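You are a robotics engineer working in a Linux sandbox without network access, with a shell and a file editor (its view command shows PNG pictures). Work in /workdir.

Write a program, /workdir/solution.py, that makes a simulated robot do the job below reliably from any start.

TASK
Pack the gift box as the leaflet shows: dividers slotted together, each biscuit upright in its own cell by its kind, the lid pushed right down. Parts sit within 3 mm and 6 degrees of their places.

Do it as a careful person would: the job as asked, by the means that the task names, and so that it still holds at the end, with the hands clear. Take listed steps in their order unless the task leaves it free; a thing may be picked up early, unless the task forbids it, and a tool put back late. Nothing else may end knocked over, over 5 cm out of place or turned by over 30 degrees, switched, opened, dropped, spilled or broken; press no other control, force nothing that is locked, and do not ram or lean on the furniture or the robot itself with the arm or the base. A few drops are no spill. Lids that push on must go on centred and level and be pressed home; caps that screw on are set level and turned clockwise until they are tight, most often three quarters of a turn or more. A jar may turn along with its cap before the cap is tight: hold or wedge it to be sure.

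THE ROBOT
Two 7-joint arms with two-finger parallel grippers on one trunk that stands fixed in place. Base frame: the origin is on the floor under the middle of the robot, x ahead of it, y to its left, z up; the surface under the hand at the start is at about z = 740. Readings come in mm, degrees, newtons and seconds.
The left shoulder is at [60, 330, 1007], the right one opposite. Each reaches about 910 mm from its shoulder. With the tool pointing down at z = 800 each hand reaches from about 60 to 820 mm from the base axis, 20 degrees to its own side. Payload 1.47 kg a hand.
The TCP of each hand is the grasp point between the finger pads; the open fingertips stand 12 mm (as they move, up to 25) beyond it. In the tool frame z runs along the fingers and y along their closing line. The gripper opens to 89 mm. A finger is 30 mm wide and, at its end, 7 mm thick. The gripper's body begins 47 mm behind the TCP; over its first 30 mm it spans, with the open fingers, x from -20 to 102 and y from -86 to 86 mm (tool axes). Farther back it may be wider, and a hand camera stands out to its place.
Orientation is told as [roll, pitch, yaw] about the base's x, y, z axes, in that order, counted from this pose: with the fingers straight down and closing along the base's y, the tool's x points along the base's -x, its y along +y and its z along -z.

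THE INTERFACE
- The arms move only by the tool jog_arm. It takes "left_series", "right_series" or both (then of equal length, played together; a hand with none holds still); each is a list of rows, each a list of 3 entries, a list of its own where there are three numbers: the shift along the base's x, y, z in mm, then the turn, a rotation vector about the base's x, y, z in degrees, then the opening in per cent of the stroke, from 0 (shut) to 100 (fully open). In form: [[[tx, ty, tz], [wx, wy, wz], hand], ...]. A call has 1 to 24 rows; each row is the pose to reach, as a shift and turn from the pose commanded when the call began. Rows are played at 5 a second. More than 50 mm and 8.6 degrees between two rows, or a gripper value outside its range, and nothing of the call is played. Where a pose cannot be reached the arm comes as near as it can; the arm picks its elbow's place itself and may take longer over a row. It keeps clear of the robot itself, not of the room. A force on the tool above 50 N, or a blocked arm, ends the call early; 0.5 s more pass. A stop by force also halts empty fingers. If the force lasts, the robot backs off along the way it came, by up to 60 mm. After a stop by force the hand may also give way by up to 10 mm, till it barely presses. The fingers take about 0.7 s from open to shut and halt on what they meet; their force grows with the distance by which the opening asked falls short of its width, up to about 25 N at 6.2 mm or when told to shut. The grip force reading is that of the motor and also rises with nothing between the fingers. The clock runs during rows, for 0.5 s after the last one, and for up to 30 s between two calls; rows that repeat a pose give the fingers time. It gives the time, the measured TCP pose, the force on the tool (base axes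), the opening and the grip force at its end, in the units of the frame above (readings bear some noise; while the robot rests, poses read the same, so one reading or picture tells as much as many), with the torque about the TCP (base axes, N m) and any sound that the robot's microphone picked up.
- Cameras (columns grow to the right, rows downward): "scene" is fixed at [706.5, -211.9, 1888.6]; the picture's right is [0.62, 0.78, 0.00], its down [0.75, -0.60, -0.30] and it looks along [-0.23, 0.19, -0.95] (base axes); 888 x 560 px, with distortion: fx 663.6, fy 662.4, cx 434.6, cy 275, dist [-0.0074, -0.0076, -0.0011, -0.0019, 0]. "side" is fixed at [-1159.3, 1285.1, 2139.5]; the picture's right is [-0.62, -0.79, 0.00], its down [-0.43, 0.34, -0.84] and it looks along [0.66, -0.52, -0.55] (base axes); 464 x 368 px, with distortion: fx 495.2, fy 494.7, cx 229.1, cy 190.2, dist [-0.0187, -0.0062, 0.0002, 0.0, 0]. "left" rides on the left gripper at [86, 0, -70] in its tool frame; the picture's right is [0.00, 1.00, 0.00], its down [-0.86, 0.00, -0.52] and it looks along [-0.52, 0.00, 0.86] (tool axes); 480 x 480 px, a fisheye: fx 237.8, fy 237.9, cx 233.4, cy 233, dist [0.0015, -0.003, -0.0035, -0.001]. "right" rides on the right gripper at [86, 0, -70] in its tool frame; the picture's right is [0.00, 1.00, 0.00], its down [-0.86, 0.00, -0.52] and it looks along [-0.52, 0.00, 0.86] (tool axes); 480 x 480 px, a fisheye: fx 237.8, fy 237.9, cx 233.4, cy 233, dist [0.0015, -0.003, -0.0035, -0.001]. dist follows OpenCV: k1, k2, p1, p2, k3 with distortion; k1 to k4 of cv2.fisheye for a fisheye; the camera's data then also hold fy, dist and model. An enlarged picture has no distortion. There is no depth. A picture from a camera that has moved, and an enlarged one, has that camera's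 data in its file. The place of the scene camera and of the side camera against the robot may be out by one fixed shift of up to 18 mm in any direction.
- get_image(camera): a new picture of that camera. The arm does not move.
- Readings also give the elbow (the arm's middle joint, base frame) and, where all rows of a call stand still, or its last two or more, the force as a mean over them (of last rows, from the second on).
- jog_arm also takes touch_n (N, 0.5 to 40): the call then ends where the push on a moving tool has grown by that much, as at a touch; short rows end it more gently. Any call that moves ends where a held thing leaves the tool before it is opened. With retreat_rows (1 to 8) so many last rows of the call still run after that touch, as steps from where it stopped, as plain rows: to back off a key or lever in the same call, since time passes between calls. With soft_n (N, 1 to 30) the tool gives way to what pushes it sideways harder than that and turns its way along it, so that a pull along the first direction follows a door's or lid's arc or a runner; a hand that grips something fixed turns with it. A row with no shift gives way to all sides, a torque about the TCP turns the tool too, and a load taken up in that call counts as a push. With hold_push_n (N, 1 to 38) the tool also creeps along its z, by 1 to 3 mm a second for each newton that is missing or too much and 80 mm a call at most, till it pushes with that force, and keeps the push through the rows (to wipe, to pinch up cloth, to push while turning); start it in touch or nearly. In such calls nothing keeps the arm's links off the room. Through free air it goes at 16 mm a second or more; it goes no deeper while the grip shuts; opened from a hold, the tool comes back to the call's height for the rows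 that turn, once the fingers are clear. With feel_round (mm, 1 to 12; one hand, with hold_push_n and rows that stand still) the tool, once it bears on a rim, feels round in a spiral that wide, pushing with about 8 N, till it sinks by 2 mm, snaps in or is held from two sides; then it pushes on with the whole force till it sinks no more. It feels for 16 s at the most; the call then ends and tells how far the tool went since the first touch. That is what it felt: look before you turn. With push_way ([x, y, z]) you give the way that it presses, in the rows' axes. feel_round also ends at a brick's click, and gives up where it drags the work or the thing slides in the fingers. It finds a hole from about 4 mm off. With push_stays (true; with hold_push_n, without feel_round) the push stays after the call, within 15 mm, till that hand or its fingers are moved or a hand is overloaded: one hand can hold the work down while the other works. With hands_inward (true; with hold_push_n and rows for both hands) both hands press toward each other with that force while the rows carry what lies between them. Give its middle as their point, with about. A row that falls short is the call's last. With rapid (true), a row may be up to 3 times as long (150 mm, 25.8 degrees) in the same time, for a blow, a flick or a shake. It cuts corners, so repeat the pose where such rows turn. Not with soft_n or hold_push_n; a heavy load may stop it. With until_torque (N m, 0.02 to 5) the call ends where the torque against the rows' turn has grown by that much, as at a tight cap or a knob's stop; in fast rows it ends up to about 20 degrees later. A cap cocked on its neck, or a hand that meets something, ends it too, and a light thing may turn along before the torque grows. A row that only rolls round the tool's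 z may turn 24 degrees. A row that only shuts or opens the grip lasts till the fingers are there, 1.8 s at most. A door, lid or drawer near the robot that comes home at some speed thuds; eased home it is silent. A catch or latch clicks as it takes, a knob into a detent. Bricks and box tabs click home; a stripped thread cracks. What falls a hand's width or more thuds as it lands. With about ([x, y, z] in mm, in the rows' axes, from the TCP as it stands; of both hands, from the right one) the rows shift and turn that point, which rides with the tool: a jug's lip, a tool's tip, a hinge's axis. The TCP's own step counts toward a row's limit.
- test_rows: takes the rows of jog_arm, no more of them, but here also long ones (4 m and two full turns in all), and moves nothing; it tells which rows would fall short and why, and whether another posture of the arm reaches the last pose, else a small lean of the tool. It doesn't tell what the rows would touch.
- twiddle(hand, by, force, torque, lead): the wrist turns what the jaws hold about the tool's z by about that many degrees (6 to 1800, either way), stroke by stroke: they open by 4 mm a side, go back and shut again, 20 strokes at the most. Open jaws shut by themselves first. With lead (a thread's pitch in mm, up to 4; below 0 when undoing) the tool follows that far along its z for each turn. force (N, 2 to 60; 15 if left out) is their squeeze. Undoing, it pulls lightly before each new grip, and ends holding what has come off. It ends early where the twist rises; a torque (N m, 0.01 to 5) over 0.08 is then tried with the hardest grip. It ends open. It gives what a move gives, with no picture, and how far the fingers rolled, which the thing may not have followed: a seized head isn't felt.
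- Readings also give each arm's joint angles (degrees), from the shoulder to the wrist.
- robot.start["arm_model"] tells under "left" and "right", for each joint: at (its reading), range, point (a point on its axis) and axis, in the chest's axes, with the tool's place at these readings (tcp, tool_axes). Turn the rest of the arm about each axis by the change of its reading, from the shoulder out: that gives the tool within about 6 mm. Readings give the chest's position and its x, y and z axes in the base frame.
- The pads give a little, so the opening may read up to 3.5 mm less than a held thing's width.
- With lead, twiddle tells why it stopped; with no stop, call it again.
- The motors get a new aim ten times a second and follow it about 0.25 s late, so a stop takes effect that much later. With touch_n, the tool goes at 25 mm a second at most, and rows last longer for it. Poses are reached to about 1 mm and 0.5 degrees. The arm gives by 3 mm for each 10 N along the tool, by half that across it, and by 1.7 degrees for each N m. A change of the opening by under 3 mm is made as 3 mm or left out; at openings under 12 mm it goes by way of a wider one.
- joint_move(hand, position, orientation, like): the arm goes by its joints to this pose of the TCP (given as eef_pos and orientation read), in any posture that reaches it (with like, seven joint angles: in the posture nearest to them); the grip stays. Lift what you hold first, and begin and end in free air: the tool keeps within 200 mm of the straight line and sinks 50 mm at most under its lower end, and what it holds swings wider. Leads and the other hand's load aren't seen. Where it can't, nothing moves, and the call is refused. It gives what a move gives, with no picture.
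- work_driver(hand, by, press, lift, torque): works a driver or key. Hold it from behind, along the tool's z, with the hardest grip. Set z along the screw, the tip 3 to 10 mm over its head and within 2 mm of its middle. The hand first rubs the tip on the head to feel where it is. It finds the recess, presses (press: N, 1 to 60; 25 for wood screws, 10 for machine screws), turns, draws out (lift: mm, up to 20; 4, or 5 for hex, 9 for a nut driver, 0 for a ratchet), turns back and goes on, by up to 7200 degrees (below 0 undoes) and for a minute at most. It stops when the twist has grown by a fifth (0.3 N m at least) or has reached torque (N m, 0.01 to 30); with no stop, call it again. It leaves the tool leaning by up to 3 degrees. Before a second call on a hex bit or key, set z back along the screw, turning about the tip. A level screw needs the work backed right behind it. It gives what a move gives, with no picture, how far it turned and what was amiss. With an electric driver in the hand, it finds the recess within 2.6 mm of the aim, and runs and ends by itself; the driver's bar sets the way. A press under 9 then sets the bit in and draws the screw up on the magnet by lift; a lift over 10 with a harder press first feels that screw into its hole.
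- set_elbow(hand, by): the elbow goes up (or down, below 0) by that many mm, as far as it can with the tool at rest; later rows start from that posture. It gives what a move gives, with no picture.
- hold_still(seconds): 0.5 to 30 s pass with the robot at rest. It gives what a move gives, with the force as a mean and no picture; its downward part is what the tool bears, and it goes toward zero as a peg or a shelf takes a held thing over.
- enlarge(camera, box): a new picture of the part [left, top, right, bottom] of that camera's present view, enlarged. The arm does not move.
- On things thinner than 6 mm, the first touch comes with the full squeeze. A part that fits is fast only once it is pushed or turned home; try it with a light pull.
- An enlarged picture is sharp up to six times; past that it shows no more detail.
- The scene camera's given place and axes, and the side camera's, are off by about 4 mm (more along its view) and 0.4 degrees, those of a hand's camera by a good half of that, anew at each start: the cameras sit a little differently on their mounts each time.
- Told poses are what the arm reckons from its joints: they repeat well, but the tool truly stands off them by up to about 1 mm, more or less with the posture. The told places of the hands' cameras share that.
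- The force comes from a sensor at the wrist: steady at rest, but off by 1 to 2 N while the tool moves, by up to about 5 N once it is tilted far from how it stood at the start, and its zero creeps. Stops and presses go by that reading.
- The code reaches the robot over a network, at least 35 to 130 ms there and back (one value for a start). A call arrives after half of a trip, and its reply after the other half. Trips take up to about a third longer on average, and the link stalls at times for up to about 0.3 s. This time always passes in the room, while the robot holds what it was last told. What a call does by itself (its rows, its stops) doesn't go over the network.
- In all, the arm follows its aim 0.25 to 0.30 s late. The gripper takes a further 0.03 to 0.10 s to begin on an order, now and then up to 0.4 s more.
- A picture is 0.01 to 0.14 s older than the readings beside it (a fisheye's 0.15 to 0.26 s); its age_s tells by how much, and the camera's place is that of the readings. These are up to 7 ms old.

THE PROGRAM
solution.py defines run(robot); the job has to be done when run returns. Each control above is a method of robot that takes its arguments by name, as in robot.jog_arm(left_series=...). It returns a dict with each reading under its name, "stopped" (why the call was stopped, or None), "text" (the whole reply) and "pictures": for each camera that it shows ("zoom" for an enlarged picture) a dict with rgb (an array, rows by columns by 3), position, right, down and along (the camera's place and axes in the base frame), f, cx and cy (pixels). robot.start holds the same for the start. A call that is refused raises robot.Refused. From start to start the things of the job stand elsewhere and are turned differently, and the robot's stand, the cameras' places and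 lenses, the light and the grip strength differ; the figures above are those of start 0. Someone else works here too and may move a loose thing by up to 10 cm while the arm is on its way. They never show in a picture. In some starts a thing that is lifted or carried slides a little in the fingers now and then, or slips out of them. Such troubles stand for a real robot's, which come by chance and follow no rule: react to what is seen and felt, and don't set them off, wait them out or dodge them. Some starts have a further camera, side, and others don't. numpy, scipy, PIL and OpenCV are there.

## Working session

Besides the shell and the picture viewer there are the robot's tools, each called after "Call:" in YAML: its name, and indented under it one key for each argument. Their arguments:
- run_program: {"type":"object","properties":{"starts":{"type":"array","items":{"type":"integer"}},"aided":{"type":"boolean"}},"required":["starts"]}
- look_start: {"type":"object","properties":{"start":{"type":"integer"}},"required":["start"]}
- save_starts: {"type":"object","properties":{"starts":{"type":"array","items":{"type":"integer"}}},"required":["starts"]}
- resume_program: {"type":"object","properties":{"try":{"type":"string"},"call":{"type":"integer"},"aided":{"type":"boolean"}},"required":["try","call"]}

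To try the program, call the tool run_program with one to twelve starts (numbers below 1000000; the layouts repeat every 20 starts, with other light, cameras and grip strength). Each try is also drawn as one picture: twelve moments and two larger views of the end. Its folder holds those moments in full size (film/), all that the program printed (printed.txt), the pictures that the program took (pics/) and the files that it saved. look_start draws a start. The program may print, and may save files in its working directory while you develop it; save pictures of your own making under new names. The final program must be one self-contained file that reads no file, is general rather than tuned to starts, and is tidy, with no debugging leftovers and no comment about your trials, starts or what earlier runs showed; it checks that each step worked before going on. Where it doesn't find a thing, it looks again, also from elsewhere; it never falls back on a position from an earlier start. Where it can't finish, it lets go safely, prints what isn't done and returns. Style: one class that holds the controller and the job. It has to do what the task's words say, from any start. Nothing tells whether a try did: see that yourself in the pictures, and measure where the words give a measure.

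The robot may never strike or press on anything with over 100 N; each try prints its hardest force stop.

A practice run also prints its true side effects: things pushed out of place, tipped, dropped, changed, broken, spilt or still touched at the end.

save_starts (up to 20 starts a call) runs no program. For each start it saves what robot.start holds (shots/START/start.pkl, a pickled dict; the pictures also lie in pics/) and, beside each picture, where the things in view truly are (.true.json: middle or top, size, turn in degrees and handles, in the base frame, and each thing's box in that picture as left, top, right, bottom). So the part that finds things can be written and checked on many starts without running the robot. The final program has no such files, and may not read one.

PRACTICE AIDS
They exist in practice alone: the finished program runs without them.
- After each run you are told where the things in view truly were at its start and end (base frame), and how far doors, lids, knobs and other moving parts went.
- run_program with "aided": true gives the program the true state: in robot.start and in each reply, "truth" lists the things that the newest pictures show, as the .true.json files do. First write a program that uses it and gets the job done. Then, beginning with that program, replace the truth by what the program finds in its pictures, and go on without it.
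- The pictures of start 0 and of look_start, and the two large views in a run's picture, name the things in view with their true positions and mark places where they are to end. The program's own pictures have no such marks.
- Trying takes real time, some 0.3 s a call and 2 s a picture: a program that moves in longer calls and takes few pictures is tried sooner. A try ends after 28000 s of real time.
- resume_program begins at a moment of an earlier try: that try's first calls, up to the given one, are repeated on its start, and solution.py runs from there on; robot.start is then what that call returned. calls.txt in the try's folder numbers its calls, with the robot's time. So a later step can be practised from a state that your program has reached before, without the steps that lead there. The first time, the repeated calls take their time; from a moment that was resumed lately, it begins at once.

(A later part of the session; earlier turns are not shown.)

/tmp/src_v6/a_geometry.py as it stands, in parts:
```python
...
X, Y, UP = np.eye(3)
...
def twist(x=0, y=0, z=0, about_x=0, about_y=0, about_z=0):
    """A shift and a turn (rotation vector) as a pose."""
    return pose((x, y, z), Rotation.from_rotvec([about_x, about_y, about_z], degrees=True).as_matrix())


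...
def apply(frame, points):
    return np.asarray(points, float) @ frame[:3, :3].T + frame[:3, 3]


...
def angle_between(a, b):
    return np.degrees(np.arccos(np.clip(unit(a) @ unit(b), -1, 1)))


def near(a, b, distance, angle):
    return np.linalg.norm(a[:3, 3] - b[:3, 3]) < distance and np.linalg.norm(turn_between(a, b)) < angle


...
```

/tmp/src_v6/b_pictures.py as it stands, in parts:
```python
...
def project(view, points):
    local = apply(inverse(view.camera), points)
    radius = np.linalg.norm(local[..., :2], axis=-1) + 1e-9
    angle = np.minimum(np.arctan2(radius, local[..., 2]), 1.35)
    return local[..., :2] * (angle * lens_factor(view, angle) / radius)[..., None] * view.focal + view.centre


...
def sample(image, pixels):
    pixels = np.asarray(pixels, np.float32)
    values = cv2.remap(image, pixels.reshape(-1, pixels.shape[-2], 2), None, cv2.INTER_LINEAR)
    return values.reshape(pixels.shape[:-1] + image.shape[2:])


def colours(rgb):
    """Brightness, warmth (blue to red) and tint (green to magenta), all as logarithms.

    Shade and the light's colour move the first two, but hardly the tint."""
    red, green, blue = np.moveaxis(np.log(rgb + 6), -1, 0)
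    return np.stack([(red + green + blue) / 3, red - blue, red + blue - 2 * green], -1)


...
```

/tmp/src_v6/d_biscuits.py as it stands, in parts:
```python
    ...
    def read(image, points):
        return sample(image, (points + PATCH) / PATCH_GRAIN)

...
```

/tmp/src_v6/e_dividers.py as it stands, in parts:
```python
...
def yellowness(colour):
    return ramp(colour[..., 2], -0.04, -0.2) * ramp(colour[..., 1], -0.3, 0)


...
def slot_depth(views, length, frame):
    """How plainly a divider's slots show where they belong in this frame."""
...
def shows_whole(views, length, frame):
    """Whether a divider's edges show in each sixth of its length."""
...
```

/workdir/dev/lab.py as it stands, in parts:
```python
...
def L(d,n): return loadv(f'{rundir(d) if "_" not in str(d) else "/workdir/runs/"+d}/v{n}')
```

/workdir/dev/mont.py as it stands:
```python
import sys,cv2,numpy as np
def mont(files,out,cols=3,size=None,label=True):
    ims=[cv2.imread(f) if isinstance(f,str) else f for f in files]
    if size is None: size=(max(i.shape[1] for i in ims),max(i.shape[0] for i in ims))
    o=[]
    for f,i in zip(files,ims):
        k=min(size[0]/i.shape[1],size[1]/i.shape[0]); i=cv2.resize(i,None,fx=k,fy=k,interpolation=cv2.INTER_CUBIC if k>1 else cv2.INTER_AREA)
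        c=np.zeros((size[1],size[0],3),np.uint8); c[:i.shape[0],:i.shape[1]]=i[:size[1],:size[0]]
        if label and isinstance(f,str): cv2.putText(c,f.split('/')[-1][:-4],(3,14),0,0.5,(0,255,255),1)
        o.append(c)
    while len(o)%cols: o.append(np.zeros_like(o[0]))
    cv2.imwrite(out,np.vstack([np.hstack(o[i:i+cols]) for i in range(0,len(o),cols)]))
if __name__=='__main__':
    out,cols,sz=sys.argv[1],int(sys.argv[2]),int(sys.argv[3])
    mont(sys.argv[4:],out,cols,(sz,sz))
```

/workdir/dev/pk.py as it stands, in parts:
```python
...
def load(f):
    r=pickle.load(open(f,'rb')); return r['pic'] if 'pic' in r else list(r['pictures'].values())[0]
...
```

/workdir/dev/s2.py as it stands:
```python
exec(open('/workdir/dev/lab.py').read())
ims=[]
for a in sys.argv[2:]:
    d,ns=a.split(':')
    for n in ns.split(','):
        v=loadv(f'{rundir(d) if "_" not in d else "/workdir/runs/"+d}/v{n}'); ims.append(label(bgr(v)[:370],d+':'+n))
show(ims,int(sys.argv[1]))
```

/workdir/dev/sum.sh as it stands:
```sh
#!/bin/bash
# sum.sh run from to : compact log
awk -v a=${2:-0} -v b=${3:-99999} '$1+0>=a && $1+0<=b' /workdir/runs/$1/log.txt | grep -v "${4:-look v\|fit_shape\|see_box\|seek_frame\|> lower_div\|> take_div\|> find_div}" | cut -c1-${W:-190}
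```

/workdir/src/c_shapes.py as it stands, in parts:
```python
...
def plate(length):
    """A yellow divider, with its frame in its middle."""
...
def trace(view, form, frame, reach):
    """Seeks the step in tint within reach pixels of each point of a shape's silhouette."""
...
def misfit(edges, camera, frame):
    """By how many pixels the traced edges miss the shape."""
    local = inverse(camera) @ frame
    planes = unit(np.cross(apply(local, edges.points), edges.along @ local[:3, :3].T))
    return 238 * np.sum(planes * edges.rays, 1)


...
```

```bash
cd /workdir && cat > dev/sd2.py <<'EOF'
exec(open('/workdir/dev/lab.py').read())
D=pickle.load(open('/tmp/sd.pkl','rb'))
def yellow6(views,length,frame):
    pts=apply(frame,[[(x,0,z) for x in np.linspace(-0.47,0.47,24)*length] for z in (-7,0,7)])
    ys=[];fs=[]
    for v in views:
        px=project(v,pts); ys.append(yellowness(colours(sample(v.rgb,px)))); fs.append(sample(v.free,px))
    y=np.array(ys)*fs
    return (y.sum((0,1)).reshape(6,4).sum(1)/(np.array(fs).sum((0,1)).reshape(6,4).sum(1)+1e-6)).min()
def whole(views,length,frame):
    traces = [trace(view, plate(length), frame, 2) for view in views]
    fitting = [t.points[np.abs(misfit(t, v.camera, frame)) < 1.2] for t, v in zip(traces, views)]
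    fitting, seen = (np.histogram(np.vstack(points)[:, 0], 6, (-length / 2, length / 2))[0] for points in (fitting, [t.seen for t in traces]))
    return np.sort(fitting/(seen+1))
for r,out,T in D:
    views=[L(r[0],n) for n in r[1]]; length=r[2]; line=[]; allgood=True
    seen=[]
    for fr0,s,fr in out:
        if fr is None: continue
        fr = max(fr, fr @ twist(about_x=180), key=lambda frame: slot_depth(views, length, frame))
        if any(near(fr,o,2,8) or near(fr@twist(about_z=180),o,2,8) for o in seen): continue
        seen.append(fr)
        TT=[t for t in T if t['size'][0]==length]
        t=min(TT,key=lambda t:np.linalg.norm(t['centre']-fr[:3,3])) if TT else None
        d=np.linalg.norm(t['centre']-fr[:3,3]) if t else 99
        tilt=angle_between(fr[:3,2],UP); good=d<3.5 and abs(tilt-t['tilt'])<12
        w=whole(views,length,fr); sd=slot_depth(views,length,fr); y=yellow6(views,length,fr); acc=shows_whole(views,length,fr) and sd>0.4
        line.append('   %s %s s%.2f d%.1f tilt %.0f/%s whole %s slot %.2f yel %.2f'%('GOOD' if good else 'bad ','acc' if acc else 'rej',s,d,tilt,t['tilt'] if t else '-',w[:3].round(2),sd,y))
        allgood&=good and acc and y>0.8
    if not allgood or not line: print(r[0],r[1][0],int(length)); print('\n'.join(line))
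EOF
python3 dev/sd2.py | grep -v '^$' | head -150
```

```text
023_start100 35 153
   GOOD acc s0.82 d1.7 tilt 1/0 whole [0.68 0.78 0.8 ] slot 2.84 yel 0.97
   GOOD acc s0.55 d2.2 tilt 12/0 whole [0.33 0.35 0.35] slot 0.87 yel 0.79
023_start100 39 153
   GOOD acc s0.85 d1.1 tilt 35/35 whole [0.69 0.82 0.88] slot 2.94 yel 0.98
   bad  acc s0.59 d18.7 tilt 139/35 whole [0.45 0.51 0.52] slot 1.34 yel 0.70
023_start100 43 153
023_start100 47 153
   GOOD acc s0.66 d0.7 tilt 8/8 whole [0.64 0.82 0.9 ] slot 2.29 yel 0.99
   bad  acc s0.41 d6.7 tilt 129/8 whole [0.29 0.37 0.42] slot 0.57 yel 0.60
023_start101 25 204
023_start101 72 153
   GOOD acc s0.88 d1.7 tilt 7/7 whole [0.82 0.91 0.94] slot 1.05 yel 0.99
   bad  acc s0.58 d2.8 tilt 21/7 whole [0.49 0.49 0.53] slot 0.77 yel 0.68
023_start102 23 204
   bad  rej s0.66 d63.0 tilt 179/60 whole [0.04 0.25 0.61] slot 0.84 yel 0.71
023_start102 26 204
023_start102 31 204
023_start102 76 204
   bad  rej s0.57 d64.0 tilt 176/51 whole [0.   0.2  0.51] slot 0.74 yel 0.76
023_start102 86 204
023_start102 96 204
023_start103 32 204
023_start103 43 204
   bad  rej s0.61 d0.8 tilt 136/44 whole [0.39 0.56 0.8 ] slot 0.22 yel 0.51
   GOOD rej s0.61 d0.7 tilt 44/44 whole [0.39 0.56 0.79] slot 0.23 yel 0.51
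023_start103 54 204
   GOOD acc s0.60 d0.6 tilt 45/45 whole [0.49 0.52 0.81] slot 0.70 yel 0.59
023_start105 28 153
   GOOD acc s0.74 d0.8 tilt 92/91 whole [0.42 0.57 0.63] slot 1.64 yel 0.66
   bad  rej s0.61 d8.5 tilt 42/91 whole [0.33 0.41 0.47] slot 0.07 yel 0.67
023_start105 32 153
   GOOD acc s0.75 d1.3 tilt 92/91 whole [0.47 0.51 0.63] slot 1.56 yel 0.66
023_start105 35 153
   GOOD rej s0.56 d1.2 tilt 46/45 whole [0.27 0.4  0.69] slot 0.69 yel 0.20
023_start106 29 204
   bad  rej s0.58 d276.7 tilt 142/14 whole [0.2  0.25 0.55] slot 0.06 yel 0.56
023_start106 33 204
   GOOD acc s0.73 d0.6 tilt 13/14 whole [0.57 0.6  0.67] slot 1.78 yel 0.92
   bad  rej s0.51 d19.9 tilt 53/14 whole [0.31 0.38 0.48] slot 0.17 yel 0.32
023_start107 37 153
   GOOD acc s0.70 d1.0 tilt 45/45 whole [0.34 0.55 0.79] slot 0.85 yel 0.33
023_start108 22 204
   GOOD acc s0.68 d1.6 tilt 94/90 whole [0.75 0.78 0.81] slot 1.79 yel 0.99
   bad  rej s0.44 d43.1 tilt 94/90 whole [0.  0.6 0.6] slot 0.05 yel 0.00
023_start108 29 204
   GOOD acc s0.62 d1.0 tilt 44/43 whole [0.4  0.7  0.84] slot 0.99 yel 0.21
023_start109 49 153
   GOOD rej s0.71 d2.4 tilt 44/44 whole [0.23 0.6  0.82] slot 0.73 yel 0.11
023_start110 46 153
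   GOOD acc s0.86 d1.1 tilt 51/51 whole [0.62 0.65 0.78] slot 2.09 yel 1.00
   bad  acc s0.68 d13.9 tilt 128/51 whole [0.49 0.59 0.6 ] slot 1.43 yel 0.88
023_start110 49 153
   GOOD rej s0.67 d0.8 tilt 24/26 whole [0.16 0.22 0.33] slot 0.12 yel 0.28
023_start110 61 153
   bad  rej s0.59 d201.4 tilt 41/6 whole [0.24 0.27 0.57] slot 0.14 yel 0.81
   bad  rej s0.58 d200.4 tilt 143/6 whole [0.22 0.25 0.55] slot 0.13 yel 0.78
023_start110 68 153
   GOOD acc s0.81 d2.5 tilt 7/0 whole [0.4  0.42 0.56] slot 0.83 yel 0.98
   bad  rej s0.77 d18.3 tilt 174/0 whole [0.4  0.44 0.51] slot 0.19 yel 1.00
   bad  rej s0.73 d18.3 tilt 173/0 whole [0.33 0.44 0.45] slot 0.18 yel 0.92
023_start110 82 153
   bad  rej s0.59 d198.3 tilt 40/6 whole [0.24 0.3  0.57] slot 0.19 yel 0.82
023_start110 89 153
   GOOD acc s0.80 d2.2 tilt 8/0 whole [0.33 0.42 0.56] slot 0.88 yel 0.99
   bad  rej s0.77 d18.1 tilt 8/0 whole [0.36 0.42 0.42] slot 0.22 yel 0.92
023_start110 96 153
   GOOD rej s0.79 d0.6 tilt 6/6 whole [0.41 0.61 0.62] slot 0.24 yel 1.00
023_start110 115 153
   GOOD acc s0.79 d2.6 tilt 7/0 whole [0.3  0.4  0.45] slot 0.65 yel 1.00
   GOOD acc s0.75 d0.7 tilt 11/0 whole [0.36 0.41 0.45] slot 0.81 yel 0.98
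   bad  rej s0.71 d2.9 tilt 177/0 whole [0.24 0.31 0.45] slot 0.12 yel 0.96
023_start111 44 153
   GOOD rej s0.46 d2.7 tilt 89/90 whole [0.2  0.44 0.63] slot 1.43 yel 0.28
027_start142 23 204
027_start142 29 204
027_start142 35 204
   bad  rej s0.60 d60.8 tilt 180/90 whole [0.02 0.22 0.45] slot 0.84 yel 0.75
027_start142 42 204
   bad  rej s0.68 d3.7 tilt 89/90 whole [0.03 0.18 0.18] slot 0.87 yel 0.90
   GOOD rej s0.62 d2.4 tilt 92/90 whole [0.   0.27 0.34] slot 0.98 yel 0.83
027_start142 49 204
   GOOD rej s0.69 d1.3 tilt 92/90 whole [0.03 0.17 0.33] slot 1.75 yel 0.83
   GOOD rej s0.68 d3.0 tilt 90/90 whole [0.01 0.16 0.19] slot 1.88 yel 0.90
   bad  rej s0.66 d7.1 tilt 91/90 whole [0.21 0.25 0.29] slot 0.35 yel 0.95
027_start142 57 204
   bad  rej s0.63 d61.3 tilt 179/90 whole [0.08 0.21 0.46] slot 1.08 yel 0.76
027_start142 65 204
027_start142 73 204
   bad  rej s0.56 d61.5 tilt 180/90 whole [0.   0.23 0.46] slot 0.73 yel 0.77
027_start142 81 204
027_start142 89 204
   bad  rej s0.54 d113.5 tilt 179/90 whole [0.   0.36 0.52] slot 1.31 yel 0.00
027_start145 28 153
   GOOD acc s0.72 d0.9 tilt 91/91 whole [0.35 0.59 0.63] slot 1.89 yel 0.67
027_start147 57 153
   GOOD acc s0.67 d0.6 tilt 89/90 whole [0.49 0.71 0.75] slot 1.79 yel 0.63
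027_start147 65 153
   GOOD acc s0.68 d0.7 tilt 89/90 whole [0.56 0.68 0.73] slot 1.91 yel 0.64
027_start150 40 153
   GOOD acc s0.86 d1.0 tilt 49/49 whole [0.6  0.61 0.71] slot 2.74 yel 1.00
   bad  rej s0.72 d5.6 tilt 74/49 whole [0.47 0.49 0.59] slot 0.19 yel 0.89
027_start150 45 153
   bad  acc s0.75 d4.7 tilt 3/0 whole [0.41 0.47 0.52] slot 1.89 yel 0.94
   GOOD acc s0.74 d2.8 tilt 1/0 whole [0.43 0.43 0.47] slot 1.78 yel 0.94
027_start153 104 153
027_start153 114 153
027_start153 124 153
027_start153 134 153
027_start153 154 153
027_start154 22 204
   bad  rej s0.56 d76.5 tilt 180/0 whole [0.01 0.24 0.64] slot 0.93 yel 0.14
   bad  rej s0.56 d75.5 tilt 6/0 whole [0.19 0.19 0.25] slot 0.36 yel 0.74
027_start154 27 204
   bad  rej s0.49 d60.6 tilt 32/0 whole [0.31 0.4  0.42] slot 0.20 yel 0.57
027_start154 33 204
   bad  rej s0.55 d76.4 tilt 179/0 whole [0.01 0.21 0.67] slot 0.96 yel 0.13
027_start154 39 204
   bad  rej s0.57 d65.2 tilt 178/0 whole [0.01 0.04 0.3 ] slot 1.28 yel 0.49
027_start154 52 204
   bad  rej s0.62 d118.0 tilt 178/90 whole [0.01 0.22 0.54] slot 1.25 yel 0.33
027_start154 58 204
   bad  rej s0.58 d118.7 tilt 178/90 whole [0.   0.24 0.66] slot 0.84 yel 0.11
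027_start154 64 204
   bad  rej s0.62 d118.0 tilt 179/90 whole [0.   0.19 0.63] slot 1.46 yel 0.41
027_start154 70 204
   bad  rej s0.58 d118.9 tilt 177/90 whole [0.   0.27 0.63] slot 0.95 yel 0.11
027_start154 77 204
   GOOD rej s0.76 d0.9 tilt 90/90 whole [0.15 0.69 0.91] slot 1.77 yel 0.90
027_start154 84 204
   GOOD rej s0.76 d0.9 tilt 90/90 whole [0.15 0.7  0.9 ] slot 1.94 yel 0.91
027_start154 91 204
   bad  rej s0.62 d117.4 tilt 179/90 whole [0.   0.18 0.61] slot 1.27 yel 0.35
027_start154 99 204
   GOOD rej s0.77 d0.5 tilt 91/90 whole [0.09 0.66 0.87] slot 1.91 yel 0.90
027_start154 107 204
   bad  rej s0.62 d117.1 tilt 179/90 whole [0.01 0.22 0.6 ] slot 0.79 yel 0.38
027_start154 115 204
027_start155 55 153
   GOOD acc s0.82 d0.6 tilt 90/90 whole [0.59 0.64 0.8 ] slot 2.10 yel 0.78
027_start155 62 153
   GOOD acc s0.73 d0.3 tilt 89/90 whole [0.51 0.51 0.73] slot 1.64 yel 0.60
027_start155 68 153
   GOOD acc s0.67 d0.7 tilt 91/90 whole [0.35 0.38 0.71] slot 1.65 yel 0.42
027_start155 78 153
027_start155 88 153
027_start155 98 153
027_start155 108 153
027_start155 118 153
027_start155 128 153
```

```bash
cd /workdir && grep -n "above 50\|50 N\|overload" runs/027_start147/log.txt | cut -c1-300; grep "call.*stopped" runs/027_start147/log.txt | grep -v "as much as was asked" | cut -c1-320; grep "DROP" runs/027_start147/log.txt
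```

```text
224: 241.6   call 154 right [425.6, -90.7, 806.7] [0.2, -0.3, -75.0] F [-0.4, 0.6, 1.0] M [-0.09, -0.06, 0.01] w 23.9 stopped in row 2 (right hand): the force on the tool passed its limit at 50 N (the readings are from after the stop); th
266: 290.8   call 190 right [423.2, -113.7, 806.3] [0.3, -0.2, -71.2] F [-0.6, -0.3, 2.1] M [0.04, -0.02, 0.01] w 28.8 stopped in row 2 (right hand): the force on the tool passed its limit at 50 N (the readings are from after the stop); th
 241.6   call 154 right [425.6, -90.7, 806.7] [0.2, -0.3, -75.0] F [-0.4, 0.6, 1.0] M [-0.09, -0.06, 0.01] w 23.9 stopped in row 2 (right hand): the force on the tool passed its limit at 50 N (the readings are from after the stop); th
 290.8   call 190 right [423.2, -113.7, 806.3] [0.3, -0.2, -71.2] F [-0.6, -0.3, 2.1] M [0.04, -0.02, 0.01] w 28.8 stopped in row 2 (right hand): the force on the tool passed its limit at 50 N (the readings are from after the stop); th
 172.5 DROP right 0.4 [484.2, -76.5, 834.6]
```

```bash
cd /workdir && W=330 dev/sum.sh 027_start147 172 300 "fit_shape\|seek_frame\|see_box\|> look\|seek_div" | cut -c1-270 | head -70; python3 dev/s2.py 4 027_start147:47,49,51,53,57,59,65,67
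```

```text
 172.5 < take_divider = T(-0.2 0.0 17.5|0.0 t0.0)
 172.5 < fetch_divider = [right T(-0.2 0.0 17.5|0.0 t0.0)]
 172.5 > insert_divider right 153.00 T(-0.2 0.0 17.5|0.0 t0.0) T(51.0 0.0 16.0|90.0 t0.0)
 172.5 DROP right 0.4 [484.2, -76.5, 834.6]
 175.1 < insert_divider = False
 175.1 > stray_divider right 153.00
 177.6   look v33 call 110 right T(527.9 -36.1 929.8|-66.8 t0.7) w 20.0 J3 24
 177.6 < stray_divider = None
 177.6 > find_divider 153.00
 182.9   look v34 call 112 right T(419.6 -356.7 1059.9|-90.1 t0.4) w 20.0 J3 5
 182.9 < find_divider = [right D(T(431.0 -268.3 762.0|90.0 t0.0) s0.89 b0.22)]
 182.9 > fetch_divider right 153.00 D(T(431.0 -268.3 762.0|90.0 t0.0) s0.89 b0.22)
 187.9   look v35 call 114 right T(506.3 -327.2 864.0|-89.9 t0.3) w 20.0 J3 8
 189.6   look v36 call 116 right T(355.5 -329.3 863.8|-89.9 t0.2) w 20.0 J3 9
 191.0   look v37 call 118 right T(431.7 -328.0 863.8|-89.9 t0.2) w 20.0 J3 10
 191.0   size_up_divider [v35 v36 v37] 153.00 T(431.0 -268.3 762.0|-90.0 t0.0) = T(431.2 -262.2 761.8|-90.5 t0.6)
 191.0 > take_divider right [v35 v36 v37] T(431.2 -262.2 761.8|-90.5 t0.6) 0
 191.0 > reach_divider right [v35 v36 v37] [T(431.0 -262.2 778.8|-90.5 t0.6) T(430.6 -313.2 778.9|-90.5 t0.6) T(431.4 -211.2 778.8|-90.5 t0.6)] 2.60 0
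 194.2   call 121 right [430.7, -262.3, 778.9] [0.7, 0.0, -90.5] F [-0.2, 0.3, 0.1] M [-0.05, -0.02, 0.0] w 20.0 
 196.2 < reach_divider = True
 198.9 < take_divider = T(0.1 0.0 17.1|0.0 t0.0)
 198.9 < fetch_divider = [right T(0.1 0.0 17.1|0.0 t0.0)]
 198.9 > insert_divider right 153.00 T(0.1 0.0 17.1|0.0 t0.0) T(51.0 0.0 16.0|90.0 t0.0)
 201.5   look v38 call 125 right T(553.6 34.9 830.8|-66.9 t0.2) w 2.3 J3 23 HELD short div [-0.   0.3 16.8] yaw -0.1 tilt 0 F 24.9
 201.5 > lower_divider right 153.00 T(-0.3 0.3 17.1|0.0 t0.0) T(553.4 34.0 756.0|-66.9 t0.0)
 201.5   call 126 right [552.6, 34.6, 772.4] [0.1, 0.0, -66.9] F [0.1, 0.1, 0.9] M [0.03, 0.04, 0.0] w 2.3 stopped in row 18 (right hand): the force on the tool changed by as much as was asked; the commanded pose now lies on th
 206.2   call 127 right [552.8, 34.7, 772.5] [0.1, -0.1, -66.9] F [0.3, 0.1, 0.8] M [0.02, 0.06, 0.0] w 2.3 stopped in row 2 (right hand): the force on the tool changed by as much as was asked; the commanded pose now lies on the
 207.4 < lower_divider = True
 208.5 > check_divider right 153.00 T(51.0 0.0 16.0|-90.0 t0.0)
 211.2   look v39 call 131 right T(638.3 38.4 837.6|-66.8 t0.1) w 16.0 J3 20
 211.2 < check_divider = True
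 211.2 < insert_divider = True
 211.2 > find_divider 153.00
 215.7   look v40 call 134 right T(419.6 -355.9 1060.4|-89.8 t0.1) w 16.0 J3 6
 220.4   look v41 call 136 right T(541.3 -416.5 1060.1|-90.1 t0.2) w 16.0 J3 3
 220.4 < find_divider = [right D(T(440.8 -164.3 762.0|109.5 t0.0) s0.78 b0.59)]
 220.4 > fetch_divider right 153.00 D(T(440.8 -164.3 762.0|109.5 t0.0) s0.78 b0.59)
 225.4   look v42 call 138 right T(530.5 -194.9 864.1|-70.5 t0.1) w 20.0 J3 16
 227.1   look v43 call 140 right T(390.0 -246.4 863.5|-70.6 t0.3) w 20.0 J3 14
 228.5   look v44 call 142 right T(461.2 -221.2 864.3|-70.6 t0.1) w 20.0 J3 15
 228.5   size_up_divider [v42 v43 v44] 153.00 T(440.8 -164.3 762.0|-70.5 t0.0) = T(438.5 -144.1 759.8|-74.9 t35.3)
 228.5 > scoop_divider right [v42 v43 v44] 153.00 T(438.5 -144.1 759.8|-74.9 t35.3) 0
 228.5 > reach_divider right [v42 v43 v44] [T(452.7 -196.7 771.5|-74.8 t0.2) T(424.2 -91.5 771.1|-74.8 t0.2) T(446.9 -175.0 771.4|-74.8 t0.2) T(430.1 -113.2 771.1|-74.8 t0.2) T(456.9 -212.1 771.5|-74.8 t0.2) T(420.0 -76.0 771.0|-74.8 t0.2)] 15.99 0
 231.8   call 145 right [448.9, -174.5, 796.7] [0.6, -0.6, -74.8] F [-1.0, 0.5, 3.8] M [-0.02, -0.08, 0.01] w 23.9 stopped in row 3 (right hand): the force on the tool changed by as much as was asked; the commanded pose now lies on the
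 241.6   call 154 right [425.6, -90.7, 806.7] [0.2, -0.3, -75.0] F [-0.4, 0.6, 1.0] M [-0.09, -0.06, 0.01] w 23.9 stopped in row 2 (right hand): the force on the tool passed its limit at 50 N (the readings are from after the stop); th
 247.1   call 159 right [456.1, -195.5, 796.4] [0.7, -0.1, -74.4] F [-1.4, -0.1, 2.1] M [-0.02, -0.05, 0.0] w 24.5 stopped in row 3 (right hand): the force on the tool changed by as much as was asked; the commanded pose now lies on the
 252.4   call 164 right [460.2, -211.4, 796.9] [0.7, -0.4, -74.9] F [-1.0, -0.3, 2.7] M [-0.01, -0.01, 0.0] w 23.9 stopped in row 3 (right hand): the force on the tool changed by as much as was asked; the commanded pose now lies on the
 254.6 < reach_divider = False
 254.6 < scoop_divider = None
 254.6 < fetch_divider = [right None]
 254.6 > stray_divider right 153.00
 257.7   look v45 call 168 right T(527.2 -35.9 930.1|-67.1 t0.0) w 20.0 J3 23
 258.9   look v46 call 170 right T(522.4 -42.2 929.7|-68.3 t0.1) w 20.0 J3 23
 258.9 < stray_divider = None
 258.9 > find_divider 153.00
 264.1   look v47 call 172 right T(419.7 -356.4 1060.1|-90.1 t0.2) w 20.0 J3 2
 268.5   look v48 call 174 right T(540.9 -415.8 1059.9|-90.0 t0.2) w 20.0 J3 -1
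 273.8   look v49 call 176 right T(479.1 -64.9 1060.0|-90.1 t0.2) w 20.0 J3 20
 273.8 > lift_elbow right T(479.1 -64.9 1060.0|-90.1 t0.2)
 275.2 < lift_elbow = True
 275.2 < find_divider = [right D(T(435.2 -143.0 762.0|109.5 t0.0) s1.14 b0.68)]
 275.2 > fetch_divider right 153.00 D(T(435.2 -143.0 762.0|109.5 t0.0) s1.14 b0.68)
 280.0   look v50 call 179 right T(525.8 -175.4 863.9|-70.6 t0.2) w 20.0 J3 -5
 281.7   look v51 call 181 right T(384.7 -223.7 863.7|-70.2 t0.3) w 20.0 J3 -4
 283.1   look v52 call 183 right T(454.8 -199.6 864.4|-70.6 t0.4) w 20.0 J3 -5
 283.1   size_up_divider [v50 v51 v52] 153.00 T(435.2 -143.0 762.0|-70.5 t0.0) = T(433.3 -144.2 757.5|-71.3 t54.5)
 283.1 > scoop_divider right [v50 v51 v52] 153.00 T(433.3 -144.2 757.5|-71.3 t54.5) 0
 283.1 > reach_divider right [v50 v51 v52] [T(450.9 -195.8 771.3|-71.2 t0.2) T(415.7 -92.6 770.9|-71.2 t0.2) T(443.6 -174.5 771.2|-71.2 t0.2) T(423.0 -113.9 771.0|-71.2 t0.2) T(456.1 -210.9 771.3|-71.2 t0.2) T(410.6 -77.4 770.9|-71.2 t0.2)] 21.05 0
 286.3   call 186 right [443.9, -174.1, 790.1] [-0.1, -0.5, -71.2] F [-0.5, 0.2, 0.9] M [-0.03, -0.06, 0.0] w 28.8 stopped in row 3 (right hand): the force on the tool changed by as much as was asked; the commanded pose now lies on the
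 290.8   call 190 right [423.2, -113.7, 806.3] [0.3, -0.2, -71.2] F [-0.6, -0.3, 2.1] M [0.04, -0.02, 0.01] w 28.8 stopped in row 2 (right hand): the force on the tool passed its limit at 50 N (the readings are from after the stop); th
```

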